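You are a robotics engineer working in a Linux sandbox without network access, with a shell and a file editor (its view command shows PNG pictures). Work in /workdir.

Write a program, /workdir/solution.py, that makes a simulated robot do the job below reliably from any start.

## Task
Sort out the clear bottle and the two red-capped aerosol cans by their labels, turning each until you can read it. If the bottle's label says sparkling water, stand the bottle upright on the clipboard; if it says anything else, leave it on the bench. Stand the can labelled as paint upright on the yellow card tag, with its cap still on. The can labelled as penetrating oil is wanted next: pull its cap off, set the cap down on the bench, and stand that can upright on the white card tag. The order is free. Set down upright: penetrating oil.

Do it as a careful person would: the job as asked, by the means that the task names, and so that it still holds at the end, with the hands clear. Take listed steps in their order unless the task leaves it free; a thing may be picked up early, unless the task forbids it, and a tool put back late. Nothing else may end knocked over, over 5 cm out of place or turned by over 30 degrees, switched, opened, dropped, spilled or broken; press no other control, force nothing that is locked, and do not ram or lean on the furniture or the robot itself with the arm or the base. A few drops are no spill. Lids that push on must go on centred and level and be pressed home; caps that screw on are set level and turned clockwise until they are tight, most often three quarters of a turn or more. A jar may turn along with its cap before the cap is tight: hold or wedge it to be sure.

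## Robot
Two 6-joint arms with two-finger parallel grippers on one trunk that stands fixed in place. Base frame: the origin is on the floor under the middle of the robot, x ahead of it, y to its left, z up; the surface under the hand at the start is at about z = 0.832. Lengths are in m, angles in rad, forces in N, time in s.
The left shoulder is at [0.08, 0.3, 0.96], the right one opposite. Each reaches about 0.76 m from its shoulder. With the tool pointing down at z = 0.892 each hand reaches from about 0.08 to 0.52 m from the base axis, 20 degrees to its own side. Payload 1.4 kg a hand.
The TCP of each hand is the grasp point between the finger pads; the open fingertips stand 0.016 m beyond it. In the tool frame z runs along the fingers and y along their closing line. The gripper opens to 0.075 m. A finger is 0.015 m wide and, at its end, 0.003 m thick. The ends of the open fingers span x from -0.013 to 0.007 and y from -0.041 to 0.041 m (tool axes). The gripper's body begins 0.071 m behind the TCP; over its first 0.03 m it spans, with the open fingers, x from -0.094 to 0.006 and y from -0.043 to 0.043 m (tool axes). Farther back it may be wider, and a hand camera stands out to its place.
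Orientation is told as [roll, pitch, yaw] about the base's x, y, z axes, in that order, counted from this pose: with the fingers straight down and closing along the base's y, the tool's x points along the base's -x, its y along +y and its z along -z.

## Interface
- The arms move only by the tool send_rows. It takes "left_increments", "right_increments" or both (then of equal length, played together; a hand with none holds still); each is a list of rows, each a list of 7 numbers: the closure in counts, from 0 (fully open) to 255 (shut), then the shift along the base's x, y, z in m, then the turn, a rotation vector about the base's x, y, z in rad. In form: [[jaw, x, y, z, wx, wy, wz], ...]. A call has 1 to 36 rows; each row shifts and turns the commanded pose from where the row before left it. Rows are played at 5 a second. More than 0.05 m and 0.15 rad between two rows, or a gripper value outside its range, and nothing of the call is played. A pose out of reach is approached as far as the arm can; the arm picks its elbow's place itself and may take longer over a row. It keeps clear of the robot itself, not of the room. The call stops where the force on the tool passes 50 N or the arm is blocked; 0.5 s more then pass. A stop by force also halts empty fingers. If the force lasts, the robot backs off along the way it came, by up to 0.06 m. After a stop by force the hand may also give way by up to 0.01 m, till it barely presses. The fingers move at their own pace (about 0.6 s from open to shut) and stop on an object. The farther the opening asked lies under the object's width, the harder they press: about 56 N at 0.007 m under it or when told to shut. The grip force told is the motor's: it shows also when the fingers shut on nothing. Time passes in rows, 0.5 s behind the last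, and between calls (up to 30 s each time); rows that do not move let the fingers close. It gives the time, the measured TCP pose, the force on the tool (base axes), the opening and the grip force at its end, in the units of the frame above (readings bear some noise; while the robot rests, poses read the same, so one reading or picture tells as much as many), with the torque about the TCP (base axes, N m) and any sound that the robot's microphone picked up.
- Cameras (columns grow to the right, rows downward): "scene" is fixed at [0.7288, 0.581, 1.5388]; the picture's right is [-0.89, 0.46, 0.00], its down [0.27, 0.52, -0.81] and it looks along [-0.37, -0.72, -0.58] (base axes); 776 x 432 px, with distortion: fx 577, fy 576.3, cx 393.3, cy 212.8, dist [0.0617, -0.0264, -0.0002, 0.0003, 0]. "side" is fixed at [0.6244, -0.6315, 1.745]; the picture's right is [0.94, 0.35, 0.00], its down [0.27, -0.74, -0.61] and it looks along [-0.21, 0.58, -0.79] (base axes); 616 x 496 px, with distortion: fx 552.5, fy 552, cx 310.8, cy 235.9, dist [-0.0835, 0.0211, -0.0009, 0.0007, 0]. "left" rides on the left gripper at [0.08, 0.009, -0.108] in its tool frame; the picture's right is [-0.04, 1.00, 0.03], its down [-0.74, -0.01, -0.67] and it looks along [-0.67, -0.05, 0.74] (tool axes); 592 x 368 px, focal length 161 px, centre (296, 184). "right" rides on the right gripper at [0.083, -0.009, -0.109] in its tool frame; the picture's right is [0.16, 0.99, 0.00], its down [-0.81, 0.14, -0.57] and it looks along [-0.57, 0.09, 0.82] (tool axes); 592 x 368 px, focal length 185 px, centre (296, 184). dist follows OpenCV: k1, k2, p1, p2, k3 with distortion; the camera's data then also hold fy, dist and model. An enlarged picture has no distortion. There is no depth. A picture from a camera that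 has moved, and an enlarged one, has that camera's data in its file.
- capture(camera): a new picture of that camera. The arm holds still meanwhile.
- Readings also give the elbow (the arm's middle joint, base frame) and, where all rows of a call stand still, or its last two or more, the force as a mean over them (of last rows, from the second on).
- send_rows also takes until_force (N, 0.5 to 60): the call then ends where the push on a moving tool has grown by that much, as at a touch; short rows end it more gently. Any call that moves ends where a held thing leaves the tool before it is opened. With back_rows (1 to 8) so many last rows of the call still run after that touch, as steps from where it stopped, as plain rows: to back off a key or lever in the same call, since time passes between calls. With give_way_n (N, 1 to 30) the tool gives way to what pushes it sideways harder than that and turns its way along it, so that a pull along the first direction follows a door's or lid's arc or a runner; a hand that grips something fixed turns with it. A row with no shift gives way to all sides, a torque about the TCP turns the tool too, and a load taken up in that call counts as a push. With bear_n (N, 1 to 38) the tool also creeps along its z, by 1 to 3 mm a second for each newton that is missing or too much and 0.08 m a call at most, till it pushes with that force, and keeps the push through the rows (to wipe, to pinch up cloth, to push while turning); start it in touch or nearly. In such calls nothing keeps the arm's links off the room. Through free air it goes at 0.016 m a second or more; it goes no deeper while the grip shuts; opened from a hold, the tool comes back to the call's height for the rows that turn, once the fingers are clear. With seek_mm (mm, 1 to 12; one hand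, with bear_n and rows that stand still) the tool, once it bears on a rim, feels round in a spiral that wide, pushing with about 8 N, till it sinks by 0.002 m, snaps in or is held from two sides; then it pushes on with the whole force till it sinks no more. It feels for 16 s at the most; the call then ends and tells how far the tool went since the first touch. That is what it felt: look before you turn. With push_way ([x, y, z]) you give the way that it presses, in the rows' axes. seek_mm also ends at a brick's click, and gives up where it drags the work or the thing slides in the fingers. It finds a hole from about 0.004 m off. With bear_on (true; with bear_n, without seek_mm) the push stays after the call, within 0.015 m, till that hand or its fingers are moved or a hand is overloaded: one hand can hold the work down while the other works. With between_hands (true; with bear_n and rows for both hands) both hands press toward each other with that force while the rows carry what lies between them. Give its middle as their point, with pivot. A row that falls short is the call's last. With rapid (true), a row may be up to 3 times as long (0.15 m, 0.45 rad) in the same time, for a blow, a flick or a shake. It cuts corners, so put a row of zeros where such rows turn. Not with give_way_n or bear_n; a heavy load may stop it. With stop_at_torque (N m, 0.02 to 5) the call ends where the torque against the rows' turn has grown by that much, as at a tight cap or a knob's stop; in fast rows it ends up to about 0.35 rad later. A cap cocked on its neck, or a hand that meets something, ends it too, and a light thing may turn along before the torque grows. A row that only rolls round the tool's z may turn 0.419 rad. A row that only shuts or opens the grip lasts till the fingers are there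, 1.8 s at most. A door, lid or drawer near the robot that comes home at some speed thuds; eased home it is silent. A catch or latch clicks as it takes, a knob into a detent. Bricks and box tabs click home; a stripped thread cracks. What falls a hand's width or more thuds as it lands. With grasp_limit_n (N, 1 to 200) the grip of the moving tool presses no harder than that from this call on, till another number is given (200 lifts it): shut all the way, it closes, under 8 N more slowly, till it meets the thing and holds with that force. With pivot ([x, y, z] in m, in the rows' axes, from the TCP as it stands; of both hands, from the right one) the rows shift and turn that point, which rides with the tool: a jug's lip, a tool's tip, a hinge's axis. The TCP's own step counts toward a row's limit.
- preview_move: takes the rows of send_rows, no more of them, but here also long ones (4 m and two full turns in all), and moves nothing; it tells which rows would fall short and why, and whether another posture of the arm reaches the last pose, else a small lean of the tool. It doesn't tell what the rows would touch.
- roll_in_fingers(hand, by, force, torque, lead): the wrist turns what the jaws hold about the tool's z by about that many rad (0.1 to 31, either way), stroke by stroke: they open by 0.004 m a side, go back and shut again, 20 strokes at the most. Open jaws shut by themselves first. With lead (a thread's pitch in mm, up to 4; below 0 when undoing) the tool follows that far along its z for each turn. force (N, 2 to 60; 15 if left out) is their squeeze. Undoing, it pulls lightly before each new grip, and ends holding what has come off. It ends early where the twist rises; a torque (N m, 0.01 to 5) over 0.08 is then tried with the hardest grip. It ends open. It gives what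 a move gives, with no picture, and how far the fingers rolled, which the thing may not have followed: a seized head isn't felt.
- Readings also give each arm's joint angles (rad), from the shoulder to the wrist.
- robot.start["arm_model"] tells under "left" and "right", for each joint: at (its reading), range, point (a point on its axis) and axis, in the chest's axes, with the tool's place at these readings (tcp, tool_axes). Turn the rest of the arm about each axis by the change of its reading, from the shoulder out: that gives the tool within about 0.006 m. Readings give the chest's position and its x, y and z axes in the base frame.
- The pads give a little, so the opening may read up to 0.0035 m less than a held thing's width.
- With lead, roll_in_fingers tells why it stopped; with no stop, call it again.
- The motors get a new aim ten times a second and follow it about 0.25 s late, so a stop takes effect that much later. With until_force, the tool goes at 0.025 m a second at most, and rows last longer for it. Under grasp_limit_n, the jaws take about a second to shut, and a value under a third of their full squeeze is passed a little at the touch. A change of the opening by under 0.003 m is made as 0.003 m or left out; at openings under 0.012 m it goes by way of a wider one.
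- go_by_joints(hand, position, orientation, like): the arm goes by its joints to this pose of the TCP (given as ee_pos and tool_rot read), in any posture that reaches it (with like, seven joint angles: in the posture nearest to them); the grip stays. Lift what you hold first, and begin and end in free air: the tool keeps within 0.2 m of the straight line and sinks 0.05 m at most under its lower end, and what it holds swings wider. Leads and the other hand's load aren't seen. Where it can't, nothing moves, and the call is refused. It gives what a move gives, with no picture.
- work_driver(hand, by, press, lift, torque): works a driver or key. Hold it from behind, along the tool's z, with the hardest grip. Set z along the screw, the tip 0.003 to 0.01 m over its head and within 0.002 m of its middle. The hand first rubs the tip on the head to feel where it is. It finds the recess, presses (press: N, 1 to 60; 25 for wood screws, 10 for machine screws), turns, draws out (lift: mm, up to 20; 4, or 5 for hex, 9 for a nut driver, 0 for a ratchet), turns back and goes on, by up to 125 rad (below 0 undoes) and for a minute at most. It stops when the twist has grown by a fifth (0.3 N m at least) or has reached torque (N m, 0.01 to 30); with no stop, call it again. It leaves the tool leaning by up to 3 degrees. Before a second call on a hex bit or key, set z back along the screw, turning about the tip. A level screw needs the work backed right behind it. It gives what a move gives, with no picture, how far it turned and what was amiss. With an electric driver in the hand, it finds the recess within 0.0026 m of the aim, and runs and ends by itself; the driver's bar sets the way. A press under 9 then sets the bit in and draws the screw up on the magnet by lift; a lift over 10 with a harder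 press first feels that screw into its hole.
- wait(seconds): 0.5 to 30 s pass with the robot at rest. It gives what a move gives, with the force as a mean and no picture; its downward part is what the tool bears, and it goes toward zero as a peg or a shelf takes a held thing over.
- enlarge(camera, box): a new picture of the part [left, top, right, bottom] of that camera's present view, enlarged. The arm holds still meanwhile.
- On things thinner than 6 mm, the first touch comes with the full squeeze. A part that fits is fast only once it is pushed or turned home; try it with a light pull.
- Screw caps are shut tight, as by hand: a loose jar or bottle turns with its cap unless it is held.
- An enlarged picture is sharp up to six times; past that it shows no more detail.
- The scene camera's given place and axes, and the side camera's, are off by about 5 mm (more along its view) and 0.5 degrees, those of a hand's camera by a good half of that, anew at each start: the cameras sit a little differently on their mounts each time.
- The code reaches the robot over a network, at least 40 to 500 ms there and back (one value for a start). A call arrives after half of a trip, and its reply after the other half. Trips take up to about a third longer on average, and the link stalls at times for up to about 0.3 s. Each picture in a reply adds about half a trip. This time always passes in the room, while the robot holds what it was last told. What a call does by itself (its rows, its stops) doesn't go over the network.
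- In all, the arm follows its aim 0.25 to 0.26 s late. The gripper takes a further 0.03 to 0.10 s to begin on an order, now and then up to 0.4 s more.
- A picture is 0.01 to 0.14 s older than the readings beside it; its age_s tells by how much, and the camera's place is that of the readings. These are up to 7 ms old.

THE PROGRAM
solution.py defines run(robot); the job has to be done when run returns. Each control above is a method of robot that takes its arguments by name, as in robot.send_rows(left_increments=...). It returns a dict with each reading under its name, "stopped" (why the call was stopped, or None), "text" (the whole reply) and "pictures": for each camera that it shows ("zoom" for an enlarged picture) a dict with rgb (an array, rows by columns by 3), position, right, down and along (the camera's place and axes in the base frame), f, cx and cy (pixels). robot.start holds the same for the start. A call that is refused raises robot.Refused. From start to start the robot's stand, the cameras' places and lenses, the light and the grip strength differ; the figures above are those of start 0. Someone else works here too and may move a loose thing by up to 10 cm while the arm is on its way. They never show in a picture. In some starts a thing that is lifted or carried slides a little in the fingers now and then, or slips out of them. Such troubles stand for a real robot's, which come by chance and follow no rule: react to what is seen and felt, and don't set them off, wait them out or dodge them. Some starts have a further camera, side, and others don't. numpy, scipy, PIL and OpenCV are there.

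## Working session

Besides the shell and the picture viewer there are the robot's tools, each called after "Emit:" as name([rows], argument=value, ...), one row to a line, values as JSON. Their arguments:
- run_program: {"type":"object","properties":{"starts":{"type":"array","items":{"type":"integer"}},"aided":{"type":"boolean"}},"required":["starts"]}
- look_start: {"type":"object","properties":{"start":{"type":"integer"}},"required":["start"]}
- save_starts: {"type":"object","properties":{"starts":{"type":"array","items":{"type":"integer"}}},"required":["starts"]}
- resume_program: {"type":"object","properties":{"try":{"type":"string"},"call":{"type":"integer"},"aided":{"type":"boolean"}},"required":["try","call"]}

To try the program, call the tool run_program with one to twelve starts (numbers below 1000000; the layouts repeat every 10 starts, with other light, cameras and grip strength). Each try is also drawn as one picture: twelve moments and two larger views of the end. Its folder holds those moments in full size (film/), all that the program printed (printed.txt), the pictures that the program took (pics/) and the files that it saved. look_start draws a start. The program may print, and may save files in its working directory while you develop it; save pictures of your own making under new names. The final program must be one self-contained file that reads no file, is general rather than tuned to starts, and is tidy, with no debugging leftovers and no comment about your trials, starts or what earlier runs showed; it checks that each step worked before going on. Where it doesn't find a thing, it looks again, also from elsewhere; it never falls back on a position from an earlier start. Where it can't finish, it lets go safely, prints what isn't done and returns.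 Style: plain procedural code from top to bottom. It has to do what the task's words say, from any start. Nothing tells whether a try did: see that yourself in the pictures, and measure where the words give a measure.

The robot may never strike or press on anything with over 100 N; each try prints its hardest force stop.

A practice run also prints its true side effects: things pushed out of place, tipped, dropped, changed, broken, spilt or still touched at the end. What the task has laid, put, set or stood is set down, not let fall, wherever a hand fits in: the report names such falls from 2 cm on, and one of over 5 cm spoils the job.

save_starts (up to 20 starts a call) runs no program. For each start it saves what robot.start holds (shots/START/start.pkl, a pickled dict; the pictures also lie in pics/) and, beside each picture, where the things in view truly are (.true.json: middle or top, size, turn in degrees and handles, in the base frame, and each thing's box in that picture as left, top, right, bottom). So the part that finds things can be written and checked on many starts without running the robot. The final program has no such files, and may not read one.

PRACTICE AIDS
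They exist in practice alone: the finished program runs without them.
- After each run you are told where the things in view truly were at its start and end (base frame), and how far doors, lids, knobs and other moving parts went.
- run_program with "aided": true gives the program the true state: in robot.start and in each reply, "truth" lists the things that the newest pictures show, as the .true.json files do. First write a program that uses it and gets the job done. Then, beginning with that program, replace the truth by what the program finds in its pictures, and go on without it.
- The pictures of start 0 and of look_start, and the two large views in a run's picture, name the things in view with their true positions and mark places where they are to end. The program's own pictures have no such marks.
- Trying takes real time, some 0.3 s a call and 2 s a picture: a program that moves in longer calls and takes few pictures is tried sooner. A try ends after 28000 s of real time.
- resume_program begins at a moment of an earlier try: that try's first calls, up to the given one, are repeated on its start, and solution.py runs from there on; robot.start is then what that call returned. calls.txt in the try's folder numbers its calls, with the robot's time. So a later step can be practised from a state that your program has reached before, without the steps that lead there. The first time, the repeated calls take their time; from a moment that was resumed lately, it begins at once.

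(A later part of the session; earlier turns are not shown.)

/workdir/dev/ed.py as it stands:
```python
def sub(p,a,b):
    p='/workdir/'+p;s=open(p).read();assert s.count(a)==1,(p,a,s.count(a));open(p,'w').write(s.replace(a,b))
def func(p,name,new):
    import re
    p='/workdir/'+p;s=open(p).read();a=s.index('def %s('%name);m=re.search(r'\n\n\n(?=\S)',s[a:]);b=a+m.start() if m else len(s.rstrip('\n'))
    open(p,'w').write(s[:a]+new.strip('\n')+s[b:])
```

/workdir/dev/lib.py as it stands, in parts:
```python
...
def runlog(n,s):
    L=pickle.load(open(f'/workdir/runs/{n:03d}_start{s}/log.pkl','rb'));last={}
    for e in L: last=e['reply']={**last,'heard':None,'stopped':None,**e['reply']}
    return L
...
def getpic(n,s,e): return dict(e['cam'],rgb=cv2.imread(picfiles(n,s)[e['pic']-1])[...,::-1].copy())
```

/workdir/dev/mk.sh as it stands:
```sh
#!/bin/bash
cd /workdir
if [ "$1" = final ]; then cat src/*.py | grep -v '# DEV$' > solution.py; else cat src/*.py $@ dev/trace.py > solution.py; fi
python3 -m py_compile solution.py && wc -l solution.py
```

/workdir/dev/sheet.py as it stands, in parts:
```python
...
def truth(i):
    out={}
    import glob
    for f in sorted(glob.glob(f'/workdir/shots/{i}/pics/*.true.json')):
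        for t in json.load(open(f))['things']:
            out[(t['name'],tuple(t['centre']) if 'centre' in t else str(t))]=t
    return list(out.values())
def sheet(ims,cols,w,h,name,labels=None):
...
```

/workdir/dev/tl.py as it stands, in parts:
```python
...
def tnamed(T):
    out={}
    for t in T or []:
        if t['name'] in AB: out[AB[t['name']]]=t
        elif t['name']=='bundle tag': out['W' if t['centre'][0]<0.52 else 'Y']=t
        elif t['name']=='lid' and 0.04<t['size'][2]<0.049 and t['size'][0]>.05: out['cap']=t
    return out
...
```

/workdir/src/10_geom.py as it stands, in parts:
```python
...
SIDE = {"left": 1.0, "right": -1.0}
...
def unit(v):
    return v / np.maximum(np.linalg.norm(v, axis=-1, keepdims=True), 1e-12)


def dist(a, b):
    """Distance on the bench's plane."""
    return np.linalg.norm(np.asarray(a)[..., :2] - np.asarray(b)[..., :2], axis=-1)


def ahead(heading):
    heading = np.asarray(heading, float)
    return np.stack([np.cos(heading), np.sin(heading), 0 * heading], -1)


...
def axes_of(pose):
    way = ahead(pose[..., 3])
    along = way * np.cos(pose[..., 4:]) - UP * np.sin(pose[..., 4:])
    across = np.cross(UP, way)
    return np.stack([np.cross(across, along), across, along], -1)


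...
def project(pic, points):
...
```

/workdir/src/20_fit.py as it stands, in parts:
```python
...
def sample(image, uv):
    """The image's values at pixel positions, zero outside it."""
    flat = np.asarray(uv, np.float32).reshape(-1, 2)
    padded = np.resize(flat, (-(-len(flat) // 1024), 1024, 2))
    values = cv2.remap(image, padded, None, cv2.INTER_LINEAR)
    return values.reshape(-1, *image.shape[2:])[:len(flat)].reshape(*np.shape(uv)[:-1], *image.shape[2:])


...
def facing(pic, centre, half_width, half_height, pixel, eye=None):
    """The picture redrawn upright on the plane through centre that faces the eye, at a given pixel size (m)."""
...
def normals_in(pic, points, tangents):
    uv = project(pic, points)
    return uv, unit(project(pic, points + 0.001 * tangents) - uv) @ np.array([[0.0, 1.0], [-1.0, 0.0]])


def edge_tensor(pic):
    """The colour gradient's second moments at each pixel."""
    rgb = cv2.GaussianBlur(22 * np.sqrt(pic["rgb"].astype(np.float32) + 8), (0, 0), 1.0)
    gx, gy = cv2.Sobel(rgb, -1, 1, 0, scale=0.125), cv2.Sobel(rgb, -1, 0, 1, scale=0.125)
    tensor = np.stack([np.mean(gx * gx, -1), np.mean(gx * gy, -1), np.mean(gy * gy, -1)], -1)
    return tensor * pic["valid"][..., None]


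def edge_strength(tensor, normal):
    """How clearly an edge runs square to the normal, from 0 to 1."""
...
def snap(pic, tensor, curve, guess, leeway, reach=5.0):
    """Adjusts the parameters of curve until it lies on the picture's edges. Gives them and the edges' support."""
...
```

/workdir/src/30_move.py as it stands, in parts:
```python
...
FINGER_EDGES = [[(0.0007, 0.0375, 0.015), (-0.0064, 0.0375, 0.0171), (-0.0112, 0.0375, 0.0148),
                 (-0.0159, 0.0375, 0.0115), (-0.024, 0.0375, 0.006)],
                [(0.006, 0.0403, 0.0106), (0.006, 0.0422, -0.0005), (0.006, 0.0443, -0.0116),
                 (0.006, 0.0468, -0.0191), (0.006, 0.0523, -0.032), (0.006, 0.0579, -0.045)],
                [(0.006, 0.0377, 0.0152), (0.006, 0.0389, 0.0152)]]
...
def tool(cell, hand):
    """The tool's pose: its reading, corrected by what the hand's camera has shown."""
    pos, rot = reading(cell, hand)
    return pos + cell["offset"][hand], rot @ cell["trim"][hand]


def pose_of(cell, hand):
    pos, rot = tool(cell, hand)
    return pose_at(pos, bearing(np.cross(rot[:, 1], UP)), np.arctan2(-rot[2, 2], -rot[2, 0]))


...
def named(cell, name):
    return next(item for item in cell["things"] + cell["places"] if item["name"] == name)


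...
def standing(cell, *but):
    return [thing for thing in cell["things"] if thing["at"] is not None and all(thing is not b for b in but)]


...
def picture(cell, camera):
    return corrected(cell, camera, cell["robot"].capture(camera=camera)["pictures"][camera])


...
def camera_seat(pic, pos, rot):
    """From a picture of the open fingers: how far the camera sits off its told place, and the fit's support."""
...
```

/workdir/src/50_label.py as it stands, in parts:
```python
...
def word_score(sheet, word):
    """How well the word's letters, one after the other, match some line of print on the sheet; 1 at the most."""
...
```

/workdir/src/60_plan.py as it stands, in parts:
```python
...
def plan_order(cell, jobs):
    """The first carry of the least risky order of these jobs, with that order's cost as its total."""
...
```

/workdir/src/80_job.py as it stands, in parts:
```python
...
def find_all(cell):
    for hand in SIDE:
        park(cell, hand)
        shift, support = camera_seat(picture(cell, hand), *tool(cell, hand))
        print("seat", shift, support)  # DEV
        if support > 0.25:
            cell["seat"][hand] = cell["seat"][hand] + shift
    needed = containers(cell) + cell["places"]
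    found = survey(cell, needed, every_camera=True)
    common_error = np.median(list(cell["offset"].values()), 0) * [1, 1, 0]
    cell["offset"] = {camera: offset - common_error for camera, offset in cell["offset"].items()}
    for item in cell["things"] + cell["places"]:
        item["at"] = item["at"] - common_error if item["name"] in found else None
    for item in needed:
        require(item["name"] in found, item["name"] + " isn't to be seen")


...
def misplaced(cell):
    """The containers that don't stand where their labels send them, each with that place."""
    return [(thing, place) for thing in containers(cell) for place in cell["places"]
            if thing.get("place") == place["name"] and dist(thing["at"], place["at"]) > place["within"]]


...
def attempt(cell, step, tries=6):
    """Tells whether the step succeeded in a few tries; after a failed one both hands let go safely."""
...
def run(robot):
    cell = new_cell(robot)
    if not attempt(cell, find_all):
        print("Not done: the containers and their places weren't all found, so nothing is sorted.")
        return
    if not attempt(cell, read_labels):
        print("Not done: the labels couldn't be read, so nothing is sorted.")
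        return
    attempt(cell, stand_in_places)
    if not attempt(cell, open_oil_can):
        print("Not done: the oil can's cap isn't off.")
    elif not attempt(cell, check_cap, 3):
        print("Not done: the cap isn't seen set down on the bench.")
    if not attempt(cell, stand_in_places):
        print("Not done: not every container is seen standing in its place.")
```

```bash
cd /workdir; awk '/^carry one can left 4/{f=1} f{print} /#82 /{exit}' runs/016_start76/trace.txt | grep -vE 'scene|flat' | cut -c1-170; grep seat runs/016_start76/trace.txt; cd dev; python3 tl.py 16 76 70 104 | cut -c1-140
```

```text
carry one can left 4 [[515.0, 177.0, 20.0], [580.0, 100.0, -10.0], [656.0, 20.0, -40.0]]
  #62 t114 l d188,-124,33 p429,150,324.3 r20,16.0,-0.1 L0.0 F-2,5,-3 g75.0 travel<grasp   
  #68 t120 l d5,-2,-197 p436,142,132.7 r20,15.4,-0.9 L0.0 F0,-1,3 g75.0 grasp<carry   
  #74 enlarge left measure<grasp<carry<stand_in_places
fit left [(0.198, np.float64(0.57), 0.65, 1.0)] [ 44. -10.  11.] [-3.8  2.9]
  #75 t126 l d63,11,-11 p460,162,114.0 r21,15.4,1.1 L0.0 F-6,3,0 g75.0 grasp<carry   
  #76 enlarge left measure<grasp<carry<stand_in_places
fit left [(0.198, np.float64(0.42), 0.34, 1.0)] [-5.  2.  0.] [2. 1.]
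  #77 t128 l d23,8,4 p484,164,117.8 r20,15.3,-0.1 L0.0 F-6,3,0 g75.0 grasp<carry   
  #78 enlarge left measure<grasp<carry<stand_in_places
fit left [(0.198, np.float64(0.42), 0.27, 0.99)] [-2.  4.  5.] [1.1 0.4]
  #79 t130 l d32,18,0 p518,177,119.4 r20,15.5,-0.4 L0.0 F-6,2,-1 g75.0 grasp<carry   
  #80 t132 l d0,0,0 p518,177,119.6 r20,15.5,-0.4 L0.0 F-4,1,1 g62.2 set_jaws<grasp   
  #81 capture left lift<carry<stand_in_places<attempt
  #82 t134 l d4,-1,13 p519,177,120.1 r20,15.2,-0.5 L1.6 F-3,2,-1 g62.2 bear<lift   
seat [ 0.0007 -0.0063 -0.0037] 0.30403612938959795
seat [0.0003 0.0001 0.0051] 0.3838401812111943
75 l grasp d63,11,-11 p460,162,114 r21,15 L0.0 F-6,3,0 g75 | P 514,170,0 t0 y-180 W 412,123,0 t0 y96  
77 l grasp d23,8,4 p484,164,118 r20,15 L0.0 F-6,3,0 g75 | P 518,170,0 t0 y172  
79 l grasp d32,18,0 p518,177,119 r20,15 L0.0 F-6,2,-1 g75 | P 529,175,-2 t8 y172  
80 l set_jaw d0,0,0 p518,177,120 r20,15 L0.0 F-4,1,1 g62 | P 530,175,-2 t8 y173  
82 l bear d4,-1,13 p519,177,120 r20,15 L1.6 F-3,2,-1 g62 | P 531,176,-2 t8 y173  
83 l bear d2,-1,7 p520,177,122 r20,15 L2.4 F-3,1,-1 g62 | P 532,176,-1 t8 y173  
84 l bear d2,0,7 p522,177,125 r20,14 L3.2 F-1,0,-3 g62 | P 534,175,2 t7 y173  
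85 l bear d2,0,7 p524,176,129 r20,14 L4.0 F0,-2,-4 g62 | P 537,174,6 t7 y173  
86 l lift d-6,1,18 p520,178,146 r20,15 L4.0 F3,-1,-6 g62 | P 533,177,22 t8 y173  
88 l carry d21,-39,7 p539,142,161 r10,14 L4.0 F-4,2,-1 g62 | P 551,147,38 t7 y163  
90 l carry d42,-42,-5 p581,96,155 r-11,14 L4.0 F-5,1,-2 g62 | P 592,108,32 t7 y143  
92 l carry d38,-36,-5 p620,59,152 r-30,15 L4.0 F-6,1,-2 g62 | P 634,80,29 t8 y123 Y 654,17,0 t0 y96  
94 l carry d34,-39,-3 p656,21,149 r-40,16 L4.0 F-14,5,-4 g62 | P 672,47,26 t9 y113  
98 l carry d0,-1,-22 p658,20,133 r-40,16 L4.0 F-1,0,0 g62 | P 674,45,9 t9 y113  
99 l set_dow d0,0,-10 p658,20,123 r-40,15 L4.0 F-3,1,-1 g62 | P 674,45,-1 t9 y113  
100 l bear d-8,4,-51 p661,18,120 r-40,15 L0.0 F-11,4,3 g62 | P 678,44,-2 t8 y112  
101 l bear d-2,1,-9 p662,18,120 r-41,15 L-0.7 F-4,1,4 g62 | P 679,44,-2 t8 y112  
102 l bear d3,-1,13 p662,18,120 r-41,15 L0.3 F-5,2,3 g62 |  
103 l set_jaw d0,0,0 p656,20,102 r-40,18 L0.3 F-2,1,2 g75 | P 685,31,-1 t2 y128  
104 l let_go d-60,51,20 p595,71,94 r-40,21 L0.0 F7,-3,-1 g75 | P 682,32,1 t0 y127  
```

```bash
cd /workdir/dev; cat sheet.py | head -40; python3 - <<'E'
from lib import *
L=runlog(16,76);ims=[]
for e in L:
    if 70<=e['n']<=82 and 'pic' in e and e['args']['camera']=='left':
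        p=getpic(16,76,e);im=p['rgb'];print(e['n'],im.shape,e['args'])
        ims.append(cv2.resize(im,None,fx=450/im.shape[0],fy=450/im.shape[0]))
cv2.imwrite('../view/a.png',np.hstack(ims)[...,::-1])
E
```

```text
import pickle,numpy as np,cv2,sys,json
def load(i): return pickle.load(open(f'/workdir/shots/{i}/start.pkl','rb'))
def truth(i):
    out={}
    import glob
    for f in sorted(glob.glob(f'/workdir/shots/{i}/pics/*.true.json')):
        for t in json.load(open(f))['things']:
            out[(t['name'],tuple(t['centre']) if 'centre' in t else str(t))]=t
    return list(out.values())
def sheet(ims,cols,w,h,name,labels=None):
    rows=(len(ims)+cols-1)//cols
    S=np.zeros((rows*h,cols*w,3),np.uint8)
    for k,im in enumerate(ims):
        s=min(w/im.shape[1],h/im.shape[0])
        im=cv2.resize(im,None,fx=s,fy=s,interpolation=cv2.INTER_AREA if s<1 else cv2.INTER_CUBIC)[:h,:w]
        if im.ndim==2: im=np.dstack([im]*3)
        im=np.ascontiguousarray(im)
        if labels: 
            cv2.putText(im,str(labels[k]),(4,16),0,0.5,(0,0,0),3);cv2.putText(im,str(labels[k]),(4,16),0,0.5,(255,255,0),1)
        S[k//cols*h:k//cols*h+im.shape[0],k%cols*w:k%cols*w+im.shape[1]]=im
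    cv2.imwrite(name,S[...,::-1])
74 (368, 592, 3) {'camera': 'left', 'box': [181, 0, 352, 235]}
76 (368, 592, 3) {'camera': 'left', 'box': [207, 0, 332, 240]}
78 (368, 592, 3) {'camera': 'left', 'box': [203, 0, 341, 252]}
81 (368, 592, 3) {'camera': 'left'}
```

View /workdir/view/a.png

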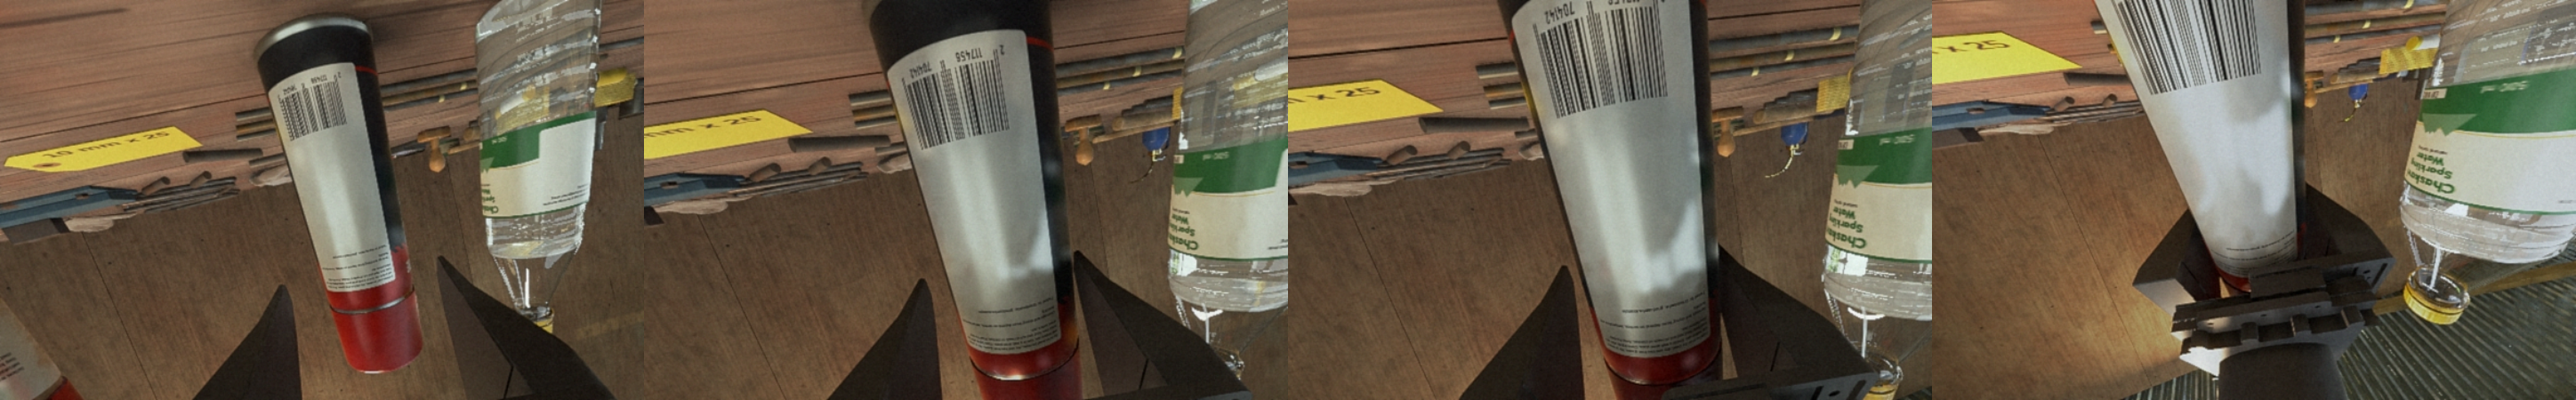

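```bash
cd /workdir/dev; cat > seat.py <<'E'
from lib import *
import re
def handpics(n,s,h):
    """wide open-finger pictures, with the camera expressed in the tool frame (told place)"""
    L=runlog(n,s);out=[]
    for e in L:
        if 'pic' in e and e['args']['camera']==h and e['reply'][h+'_finger_gap']>.074:
            cell=dict(e['cell'],reply=e['reply']);pos,rot=tool(cell,h);p=getpic(n,s,e)
            q=dict(p,position=(p['position']-pos)@rot-cell['seat'][h],**{k:p[k]@rot for k in('right','down','along')})
            out.append((e,q))
    return out
R0=axes_of(np.array([0,0,0,0,.9]))
def world(q): return dict(q,**{k:R0@q[k] for k in('position','right','down','along')})
def draw(q,shift):
    v=facing(world(q),np.zeros(3),.09,.06,.0005);im=np.clip(v['rgb']*1.3,0,255).astype(np.uint8)
    for edge in FINGER_EDGES:
        for sd in(1,-1):
            for u in project(v,(np.array(edge)*[1,sd,1]-shift)@R0.T): cv2.circle(im,tuple(np.int32(u*16)),20,(0,255,0),-1,cv2.LINE_AA,4)
    return im
if __name__=='__main__':
    ims=[];lab=[]
    for e,q in handpics(16,76,'left'):
        if e['name']=='capture' or 'grasp' in e['stack']:
            sh,su=camera_seat(world(q),np.zeros(3),R0);print(e['n'],e['name'],e['stack'][1:3],sh*1e3,'%.2f'%su);ims.append(draw(q,sh));lab.append(e['n'])
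    sheet(ims[:8],4,360,240,'../view/a.png',lab)
E
python3 seat.py
```

```text
3 capture ['find_all', 'attempt'] [ 0.7 -6.3 -3.7] 0.31
17 capture ['survey', 'find_all'] [ 0.7 -6.6 -3.8] 0.31
74 enlarge ['measure', 'grasp'] [-1.7  0.3  2.4] 0.38
76 enlarge ['measure', 'grasp'] [-7.5 -3.   9.9] 0.47
78 enlarge ['measure', 'grasp'] [-3.5 -3.1 -2.5] 0.47
127 enlarge ['measure', 'grasp'] [-2.3  0.2  3.6] 0.36
129 enlarge ['measure', 'grasp'] [-0.9 -5.6 -0.9] 0.38
131 enlarge ['measure', 'grasp'] [ 0.7  2.1 -2.2] 0.42
223 enlarge ['measure', 'grasp'] [-1.9  0.5  2.6] 0.35
225 enlarge ['measure', 'grasp'] [-1.8  0.2  2.1] 0.39
227 enlarge ['measure', 'grasp'] [ 1.7  2.5 -3.5] 0.40
291 capture ['survey', 'stand_in_places'] [-4.5 -3.8  1.8] 0.30
394 enlarge ['measure', 'grasp'] [-2.   0.6  2.2] 0.42
396 enlarge ['measure', 'grasp'] [-1.3 -5.5 -1.6] 0.40
398 enlarge ['measure', 'grasp'] [-3.1 -3.3 -3.1] 0.34
```

View /workdir/view/a.png

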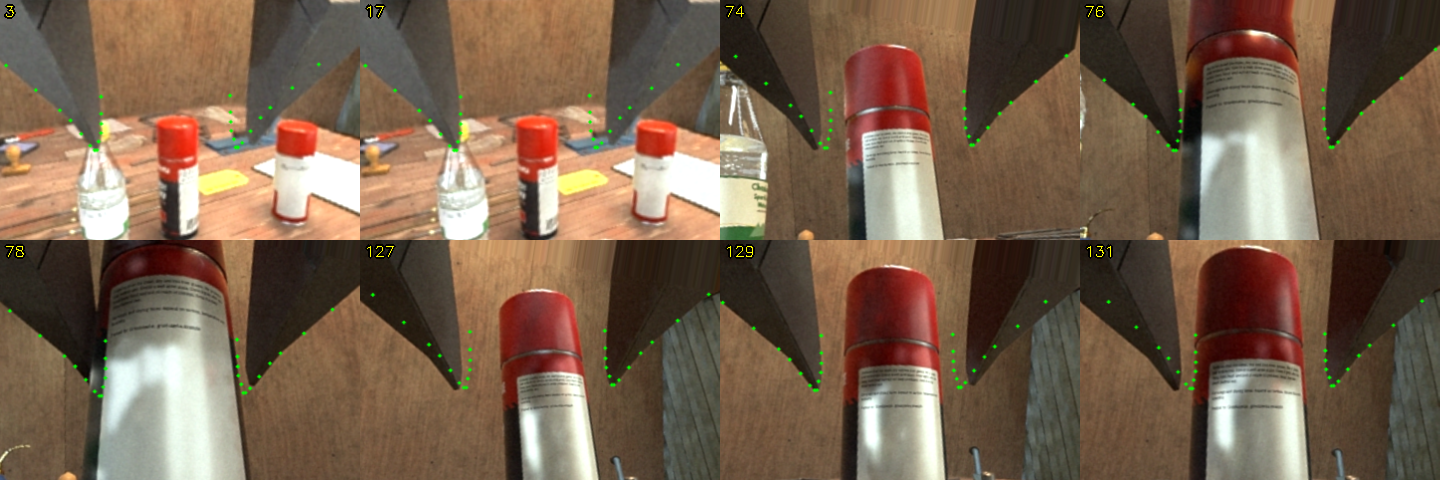

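```bash
cd /workdir/dev; python3 - <<'E'
from ed import *
func('src/30_move.py','camera_seat','''
def camera_seat(pic, pos, rot, images):
    """From images of the open fingers: how far the camera sits off its told place, and the weaker finger's support."""
    corners = [np.array(edge) * [1, side, 1] for side in (1, -1) for edge in FINGER_EDGES]
    pieces = [(a + t * (b - a), unit(b - a)) for edge in corners for a, b in zip(edge, edge[1:])
              for t in (0.125, 0.375, 0.625, 0.875)]
    points, tangents = np.moveaxis(np.array(pieces), 1, 0) @ rot.T
    views = [facing(dict(pic, rgb=image), pos, 0.09, 0.06, 0.0005) for image in images]
    view, tensor = views[0], np.mean([edge_tensor(view) for view in views], 0)
    ways = np.stack([view["right"], view["down"], view["along"]])

    def curve(q):
        return pos + points - (q @ ways)[..., None, :], tangents

    steps = np.arange(-0.011, 0.0111, 0.001)
    guesses = np.stack(np.meshgrid(steps, steps, 2 * steps), -1).reshape(-1, 3)
    uv, normal = normals_in(view, *curve(guesses))
    match = edge_strength(sample(tensor, uv), normal).reshape(len(guesses), 2, -1).mean(2).prod(1)
    q, support = snap(view, tensor, curve, guesses[np.argmax(match)], [0.006, 0.006, 0.012], 2.0)
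    return q @ ways @ rot, support.reshape(2, -1).mean(1).min()
''')
sub('src/80_job.py','''        shift, support = camera_seat(picture(cell, hand), *tool(cell, hand))
''','''        pic = picture(cell, hand)
        shift, support = camera_seat(pic, *tool(cell, hand), [pic["rgb"], cell["robot"].start["pictures"][hand]["rgb"]])
''')
E
cat > seat2.py <<'E'
from seat import *
from multiprocessing import Pool
def one(a):
    n,s=a;out=[]
    for h in SIDE:
        P=handpics(n,s,h);e,q=P[0];st=cv2.imread(glob.glob(f'/workdir/runs/{n:03d}_start{s}/pics/000_{h}.png')[0])[...,::-1]
        old=P[-1][0]['cell']['seat'][h]
        f=lambda q,ims:camera_seat(world(q),np.zeros(3),R0,ims)
        both=f(q,[q['rgb'],st]);a=f(q,[q['rgb']]);b=f(q,[st])
        G=[f(g,[g['rgb']])[0] for e,g in P if 'grasp' in e['stack']][::3]
        ref=np.median(G,0) if G else both[0]
        out.append('%d %s ref %s | old %s both %s %.2f park %.1f %.2f start %.1f %.2f'%(s,h[0],np.rint(ref*1e3),np.rint((old-ref)*1e3),(both[0]-ref)*1e3,both[1],np.linalg.norm(a[0]-ref)*1e3,a[1],np.linalg.norm(b[0]-ref)*1e3,b[1]))
    return out
R=[(16,s) for s in range(70,80)]+[(10,s) for s in(50,52,53,55,56,57)]+[(15,s) for s in(63,66,67,68)]
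for o in Pool(4).map(one,R): print(*o,sep='\n')
E
python3 seat2.py
```

```text
70 l ref [-3.  1.  4.] | old [-1.  0.  1.] both [-0.8  0.2  1. ] 0.41 park 1.1 0.45 start 1.1 0.31
70 r ref [-3.  2.  7.] | old [ 7.  3. -9.] both [0.6 0.1 0.2] 0.58 park 0.8 0.41 start 0.6 0.62
71 l ref [-2. -2.  7.] | old [-0. -0.  0.] both [-0.5 -0.1  0.9] 0.43 park 0.3 0.43 start 1.2 0.32
71 r ref [-1. -1.  3.] | old [-0.  0.  1.] both [-0.1  0.   0.5] 0.48 park 0.8 0.36 start 0.4 0.52
72 l ref [ 1.  0. -2.] | old [-1.  0.  1.] both [-0.3 -0.1  0.8] 0.44 park 0.5 0.30 start 2.0 0.27
72 r ref [ 3. -0.  5.] | old [-1. -0.  1.] both [ 0.1 -0.5 -1. ] 0.54 park 0.9 0.48 start 1.2 0.47
73 l ref [-3. -2.  5.] | old [-0.  0.  1.] both [-0.   0.1  0.7] 0.34 park 1.5 0.30 start 1.1 0.28
73 r ref [-3.  2.  7.] | old [-0. -0. -0.] both [-0.3 -0.4 -0.3] 0.41 park 0.7 0.33 start 1.2 0.36
74 l ref [-11.  -4.   7.] | old [0. 1. 0.] both [-0.1  0.5  0.5] 0.39 park 0.9 0.38 start 0.6 0.29
74 r ref [0. 2. 9.] | old [ 0. -0.  0.] both [ 0.2 -0.2  0. ] 0.47 park 0.5 0.38 start 0.5 0.41
75 l ref [-1. -0.  0.] | old [ 0. -0.  1.] both [-0. -0.  1.] 0.34 park 0.7 0.38 start 1.4 0.29
75 r ref [-1.  1.  4.] | old [ 0. -0. -0.] both [ 0.3 -0.5 -0.9] 0.52 park 0.5 0.46 start 1.2 0.51
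76 l ref [-7. -3. 11.] | old [  8.  -3. -14.] both [-0.3  0.1  1. ] 0.31 park 1.0 0.32 start 1.7 0.18
76 r ref [-0.  0.  5.] | old [ 0. -0.  1.] both [0.6 0.  0.9] 0.45 park 0.8 0.37 start 1.5 0.46
77 l ref [0. 3. 3.] | old [-0. -1.  1.] both [-0.1 -0.6  0.8] 0.27 park 1.2 0.25 start 1.2 0.26
77 r ref [-0.  1.  4.] | old [-0.  0.  1.] both [ 0.1 -0.   1.3] 0.37 park 1.1 0.32 start 1.1 0.44
78 l ref [-4.  2.  3.] | old [-0. -0. -1.] both [-0.5 -0.3  0.1] 0.42 park 0.5 0.34 start 0.5 0.35
78 r ref [-2.  3.  6.] | old [ 1.  0. -0.] both [ 0.9  0.1 -0.4] 0.49 park 0.8 0.49 start 0.9 0.40
79 l ref [-2. -4.  5.] | old [-0. -0.  0.] both [-0.3 -0.3  0.7] 0.40 park 1.0 0.40 start 1.5 0.27
79 r ref [4. 1. 6.] | old [-0. -0.  0.] both [ 0.  -0.4  0.4] 0.52 park 0.6 0.52 start 0.7 0.42
50 l ref [-5.  1.  3.] | old [ 0. -1.  1.] both [-0.1 -0.6  1. ] 0.46 park 1.1 0.46 start 1.4 0.33
50 r ref [-1. -2.  1.] | old [-1. -1.  2.] both [-0.1 -0.8  0.9] 0.51 park 2.1 0.37 start 1.1 0.54
52 l ref [-2.  1. -4.] | old [-1. -0.  2.] both [-0.3 -0.3  1.1] 0.30 park 2.3 0.29 start 1.7 0.24
52 r ref [-2.  4.  4.] | old [-0.  0. -0.] both [-0.1  0.2  0. ] 0.57 park 0.3 0.40 start 0.3 0.46
53 l ref [ 2. -0.  2.] | old [-0. -0.  1.] both [-0.4 -0.   1.3] 0.51 park 0.9 0.49 start 1.4 0.36
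53 r ref [ 4. -0.  3.] | old [ 0. -1.  1.] both [ 0.7 -0.7  0.5] 0.37 park 1.4 0.37 start 1.0 0.39
55 l ref [ 1. -2.  1.] | old [0. 0. 0.] both [0.2 0.2 0.1] 0.42 park 0.3 0.45 start 0.8 0.27
55 r ref [-2.  2.  4.] | old [ 1. -0. -2.] both [ 0.6 -0.4 -2.2] 0.54 park 2.2 0.45 start 2.1 0.54
56 l ref [ 0. -1. -1.] | old [-0. -0.  1.] both [-0.2 -0.4  0.5] 0.52 park 0.8 0.36 start 1.3 0.39
56 r ref [-5. -0.  7.] | old [ 0. -0. -0.] both [0.1 0.1 0.2] 0.43 park 0.1 0.32 start 0.5 0.45
57 l ref [-3.  1.  9.] | old [-0. -0.  0.] both [-0.5 -0.4  0.9] 0.32 park 1.3 0.33 start 0.7 0.30
57 r ref [-1.  0. -1.] | old [-1. -0.  1.] both [-0.7 -0.6 -0.1] 0.51 park 1.3 0.30 start 1.0 0.55
63 l ref [-3. -1.  2.] | old [0. 0. 0.] both [-0.2  0.1  0.7] 0.39 park 0.3 0.36 start 0.7 0.32
63 r ref [-5.  2.  4.] | old [ 5. -2. -4.] both [-0.5  0.1  1.9] 0.41 park 2.8 0.30 start 1.7 0.44
66 l ref [-1. -0.  2.] | old [-0.  0.  1.] both [-0.3  0.5  0.8] 0.38 park 1.2 0.40 start 1.8 0.21
66 r ref [-1. -0.  5.] | old [ 0.  0. -0.] both [-0.   0.5  0.6] 0.48 park 0.4 0.39 start 1.1 0.44
67 l ref [-5. -1.  7.] | old [  8.   6. -12.] both [-0.4  0.5  0.7] 0.30 park 1.4 0.27 start 1.1 0.31
67 r ref [2. 1. 3.] | old [-0. -0. -0.] both [ 0.2 -0.5 -0.4] 0.52 park 0.4 0.34 start 0.7 0.56
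68 l ref [-2. -2.  4.] | old [1. 0. 1.] both [0.3 0.4 1.5] 0.35 park 1.4 0.34 start 1.4 0.29
68 r ref [-3.  1.  4.] | old [-0. -0. -0.] both [ 0.1  0.1 -0.9] 0.39 park 0.3 0.41 start 1.9 0.34
```

```bash
cd /workdir/dev; python3 - <<'E'
from ed import *
sub('src/80_job.py','if support > 0.25:','if support > 0.15:')
E
cat > nm.py <<'E'
# nm.py run starts..: near misses (aided)
import sys;A=sys.argv[1:];sys.argv=[0,A[0],A[1]]
from tl import *
for s in A[1:]:
    L=runlog(n,int(s));last={};out=[]
    for k,e in enumerate(L):
        if e['name']!='send_rows': continue
        N=tnamed(e['reply'].get('truth'));st=[x for x in e['stack'] if x not in('play','move')]
        held=[pose_of(dict(e['cell'],reply=e['reply']),h) for h in SIDE if e['cell']['floor'][h] is not None]
        for key,t in N.items():
            if key in last:
                d=dist(t['centre'],last[key]['centre'])*1e3;dt=t['tilt']-last[key]['tilt']
                inhand=any(dist(p,t['centre'])<.05 for p in held) and key in('P','O','B','cap')
                if st[0]=='set_jaws':
                    if d>8 or (max(t['tilt'],last[key]['tilt'])>4.5 and (dt or inhand)): out.append('%d %s %s d%.0f t%d>%d'%(e['n'],key,'/'.join(st[:2]),d,last[key]['tilt'],t['tilt']))
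                elif inhand:
                    if t['tilt']>7 and dt>2: out.append('%d %s held %s t%d'%(e['n'],key,st[0],t['tilt']))
                elif d>2.5 or abs(dt)>1.5: out.append('%d %s %s d%.0f t%d>%d'%(e['n'],key,'/'.join(st[:2]),d,last[key]['tilt'],t['tilt']))
            last[key]=t
    print(s,'; '.join(out))
E
python3 nm.py 16 70 71 72 73 74 75 76 77 78 79; python3 nm.py 10 50 52 53 55 56 57;  python3 nm.py 15 63 66 67;  python3 nm.py 14 58 60 64 65
```

```text
70 
71 
72 121 P set_jaws/let_go d8 t5>0
73 
74 96 P let_go/carry d3 t0>0
75 
76 77 P grasp/carry d4 t0>0; 79 P grasp/carry d12 t0>8; 103 P set_jaws/let_go d14 t8>2; 104 P let_go/carry d3 t2>0
77 
78 79 P let_go/carry d4 t0>0
79 
50 101 P let_go/carry d6 t0>0
52 
53 
55 
56 352 B let_go/carry d4 t0>0
57 248 W grasp/uncap d3 t0>0; 271 W bear/set_down d4 t0>0
63 199 cap set_jaws/let_go d8 t3>0; 200 O let_go/carry d6 t0>0; 200 cap let_go/carry d6 t0>0; 264 cap set_jaws/let_go d0 t7>7; 271 cap set_jaws/let_go d0 t7>7; 298 cap set_jaws/grasp d3 t7>8; 317 cap set_jaws/grasp d1 t7>7; 333 cap set_jaws/let_go d1 t7>0
66 94 Y bear/set_down d4 t0>0; 281 C bear/set_down d3 t0>0
67 
58 144 B set_jaws/let_go d15 t6>0; 246 cap held HOOK t30; 248 cap set_jaws/let_go d0 t30>30; 255 cap set_jaws/let_go d0 t30>30; 314 cap set_jaws/grasp d5 t30>29; 338 cap set_jaws/let_go d2 t29>29; 427 cap set_jaws/let_go d2 t27>29; 492 cap set_jaws/grasp d5 t29>35; 516 cap set_jaws/let_go d2 t39>36; 601 cap let_go/attempt d16 t36>43; 684 cap grasp/uncap d3 t43>44; 686 cap grasp/uncap d12 t44>46
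60 96 P let_go/carry d3 t0>0; 284 cap held HOOK t30; 286 cap set_jaws/let_go d0 t30>30; 293 cap set_jaws/let_go d2 t30>32; 294 cap let_go/attempt d1 t32>30; 384 cap set_jaws/grasp d4 t30>39; 386 cap set_jaws/let_go d3 t39>41; 392 cap set_jaws/let_go d8 t41>29; 464 cap grasp/uncap d4 t29>26; 465 cap set_jaws/grasp d2 t26>25; 484 cap set_jaws/grasp d1 t25>25; 490 cap held pull_apart t34; 492 cap held uncap t36; 498 cap set_jaws/let_go d24 t34>0
64 210 B let_go/carry d3 t0>0; 276 cap held HOOK t31; 278 cap set_jaws/let_go d0 t31>31; 285 cap set_jaws/let_go d1 t31>31; 346 cap set_jaws/grasp d2 t31>29; 363 cap set_jaws/grasp d1 t29>29; 377 cap set_jaws/let_go d1 t29>31; 381 O held bear t14; 390 O set_jaws/let_go d18 t9>0; 390 cap set_jaws/let_go d19 t21>29; 422 cap grasp/uncap d2 t29>33; 423 cap set_jaws/grasp d4 t33>35; 440 cap set_jaws/grasp d7 t33>20; 441 cap set_jaws/let_go d8 t20>31; 447 cap set_jaws/let_go d2 t31>29; 448 cap let_go/attempt d4 t29>29; 482 cap set_jaws/grasp d3 t29>32; 499 cap set_jaws/let_go d2 t33>30; 533 cap set_jaws/grasp d12 t30>42
65 261 cap held HOOK t29; 263 cap set_jaws/let_go d0 t29>29; 270 cap set_jaws/let_go d0 t29>29; 359 cap held travel t37; 363 cap set_jaws/let_go d2 t37>33; 403 cap set_jaws/grasp d0 t32>31; 423 cap travel/park d13 t29>29; 483 cap grasp/uncap d7 t29>17; 485 cap grasp/uncap d4 t17>12; 488 cap let_go/attempt d24 t3>12; 489 cap travel/park d12 t12>30; 551 cap grasp/uncap d11 t31>32; 553 cap grasp/uncap d17 t32>32; 560 cap set_jaws/let_go d1 t32>31; 601 cap set_jaws/grasp d1 t31>30; 625 cap set_jaws/let_go d0 t31>30
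```

```bash
cd /workdir/dev; python3 - <<'E'
from lib import *
import collections
D=collections.defaultdict(list)
for i in range(10):
    seen=set()
    for t in truth(i)+truth(i+10):
        if 'size' in t and 'rod' not in t['name'] and t['name'] not in seen and t['name']!='lid':
            seen.add(t['name']);D[t['name']].append((i,t['centre'][:2],t['size']))
for k,v in D.items():
    S=np.array([x[2] for x in v])*1e3
    print(k,len(v),S.min(0),S.max(0),[(x[0],round(x[1][0],2),round(x[1][1],2)) for x in v] if len(v)<10 else '')
E
python3 - <<'E'
import sys;sys.path.insert(0,'/workdir/dev')
from lib import *
from PIL import Image,ImageDraw,ImageFont
fonts=glob.glob('/usr/**/*.ttf',recursive=True);print(len(fonts),[f.split('/')[-1] for f in fonts][:6])
for text in('Sparkling Water','Spring Water','Still Water','Mineral Water','Drinking Water','Sparkling Lemonade','Distilled Water','Spring Mineral'):
    r=[]
    for sz in(36,48):
        f=ImageFont.load_default(sz)
        im=Image.new('RGB',(400,365),(225,228,220));d=ImageDraw.Draw(im)
        for k,w in enumerate(['Chasken']+text.split()): d.text((90,60+k*sz*1.25),w,font=f,fill=(20,90,50),stroke_width=1)
        a=cv2.GaussianBlur(np.array(im),(0,0),1.5);r+=[word_score(a,w) for w in('sparkling','water')]
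    print(text,np.round(r,2).tolist())
E
```

```text
water bottle 10 [ 64.  64. 213.] [ 64.  64. 213.] 
clipboard 10 [212. 297.  17.] [247. 346.  19.] 
spray can 10 [ 66.  66. 179.] [ 66.  66. 179.] 
bundle tag 10 [127.  76.   1.] [127.  76.   1.] 
penetrating oil can 10 [ 66.  66. 162.] [ 66.  66. 162.] 
vacuum flask 5 [ 76.  76. 253.] [ 76.  76. 253.] [(0, 0.3, -0.53), (3, 0.56, -0.56), (5, 0.44, 0.51), (6, 0.32, 0.59), (9, 0.44, 0.46)]
flask cup 3 [74. 72. 66.] [74. 72. 66.] [(0, 0.3, -0.53), (6, 0.32, 0.59), (9, 0.44, 0.46)]
0 []
Sparkling Water [0.8199999928474426, 0.7699999809265137, 0.8399999737739563, 0.7400000095367432]
Spring Water [0.6200000047683716, 0.7699999809265137, 0.5899999737739563, 0.7400000095367432]
Still Water [0.6200000047683716, 0.7699999809265137, 0.5899999737739563, 0.7400000095367432]
Mineral Water [0.6200000047683716, 0.7699999809265137, 0.5899999737739563, 0.7400000095367432]
Drinking Water [0.6399999856948853, 0.7699999809265137, 0.6399999856948853, 0.7400000095367432]
Sparkling Lemonade [0.8199999928474426, 0.75, 0.8399999737739563, 0.7099999785423279]
Distilled Water [0.6399999856948853, 0.7699999809265137, 0.6399999856948853, 0.7400000095367432]
Spring Mineral [0.6200000047683716, 0.75, 0.5899999737739563, 0.7099999785423279]
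```

```bash
cd /workdir; python3 - <<'E'
import glob,re,collections,numpy as np
F=collections.defaultdict(list);T=collections.defaultdict(list)
for f in glob.glob('runs/0*/trace.txt'):
    W=collections.defaultdict(list)
    for l in open(f):
        m=re.match(r'words (one can|the other can|the bottle) (\w+) (paint|penetrating oil|sparkling water) \[(.*)\]',l)
        if m: W[m[1]].append((m[3],min(map(float,m[4].split(',')))))
    for k,v in W.items():
        true=max(v,key=lambda x:x[1]);T[true[0]].append(true[1])
        for lab,s in v:
            if lab!=true[0]: F[lab].append(s)
for k in T: print(k,'true n',len(T[k]),np.sort(T[k])[:8],'false n',len(F[k]),np.sort(F[k])[-8:])
E
```

```text
paint true n 30 [0.78 0.82 0.83 0.83 0.83 0.83 0.84 0.84] false n 102 [0.69 0.69 0.69 0.69 0.69 0.69 0.69 0.69]
penetrating oil true n 30 [0.78 0.78 0.79 0.79 0.82 0.83 0.83 0.83] false n 88 [0.63 0.64 0.64 0.64 0.66 0.66 0.67 0.69]
sparkling water true n 30 [0.78 0.81 0.84 0.84 0.84 0.84 0.84 0.85] false n 0 []
```

```bash
cd /workdir/dev; cat x_noside.py; python3 - <<'E'
from ed import *
sub('src/80_job.py','''    attempt(cell, stand_in_places)
    if not attempt(cell, open_oil_can):''','''    if named(cell, "the bottle")["label"] is None:
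        print("No side of the bottle reads sparkling water, so it stays on the bench.")
    attempt(cell, stand_in_places)
    if not attempt(cell, open_oil_can):''')
sub('src/80_job.py','''        print("Not done: not every container is seen standing in its place.")''','''        print("Not done: not every container is seen standing in its place.")
        for thing, place in misplaced(cell):
            print("Not done: the", thing["label"], "isn't on the", place["name"])''')
E
cat > x_moved.py <<'E'

import sys
_survey=survey;ST={'n':0,'last':False}
def survey(cell,needed,every_camera=False):
    found=_survey(cell,needed,every_camera)
    if sys._getframe(1).f_code.co_name=='stand_in_places' and ST['n']<3 and not ST['last'] and misplaced(cell):
        rng=np.random.default_rng(int(cell['bench']*1e4)+ST['n']);plan=plan_order(cell,misplaced(cell))
        item=plan['thing'] if ST['n']!=1 else named(cell,plan['thing']['place'])
        for _ in range(30):
            d=rng.uniform(.025,.1)*ahead(rng.uniform(0,6.3))
            if all(dist(item['at']+d,o['at'])>.1 for o in standing(cell,plan['thing'])): break
        item['at']=item['at']+d;ST['n']+=1;ST['last']=True
        print('Only a test: stale',item['name'],np.round(d*1e3))
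    else: ST['last']=False
    return found
NO_SIDE=lambda s:int(s['right_ee_pos'][2]*1e4)%2==0
E
cd ..; dev/mk.sh dev/x_moved.py
```

```text
NO_SIDE=lambda s:True
1414 solution.py
```

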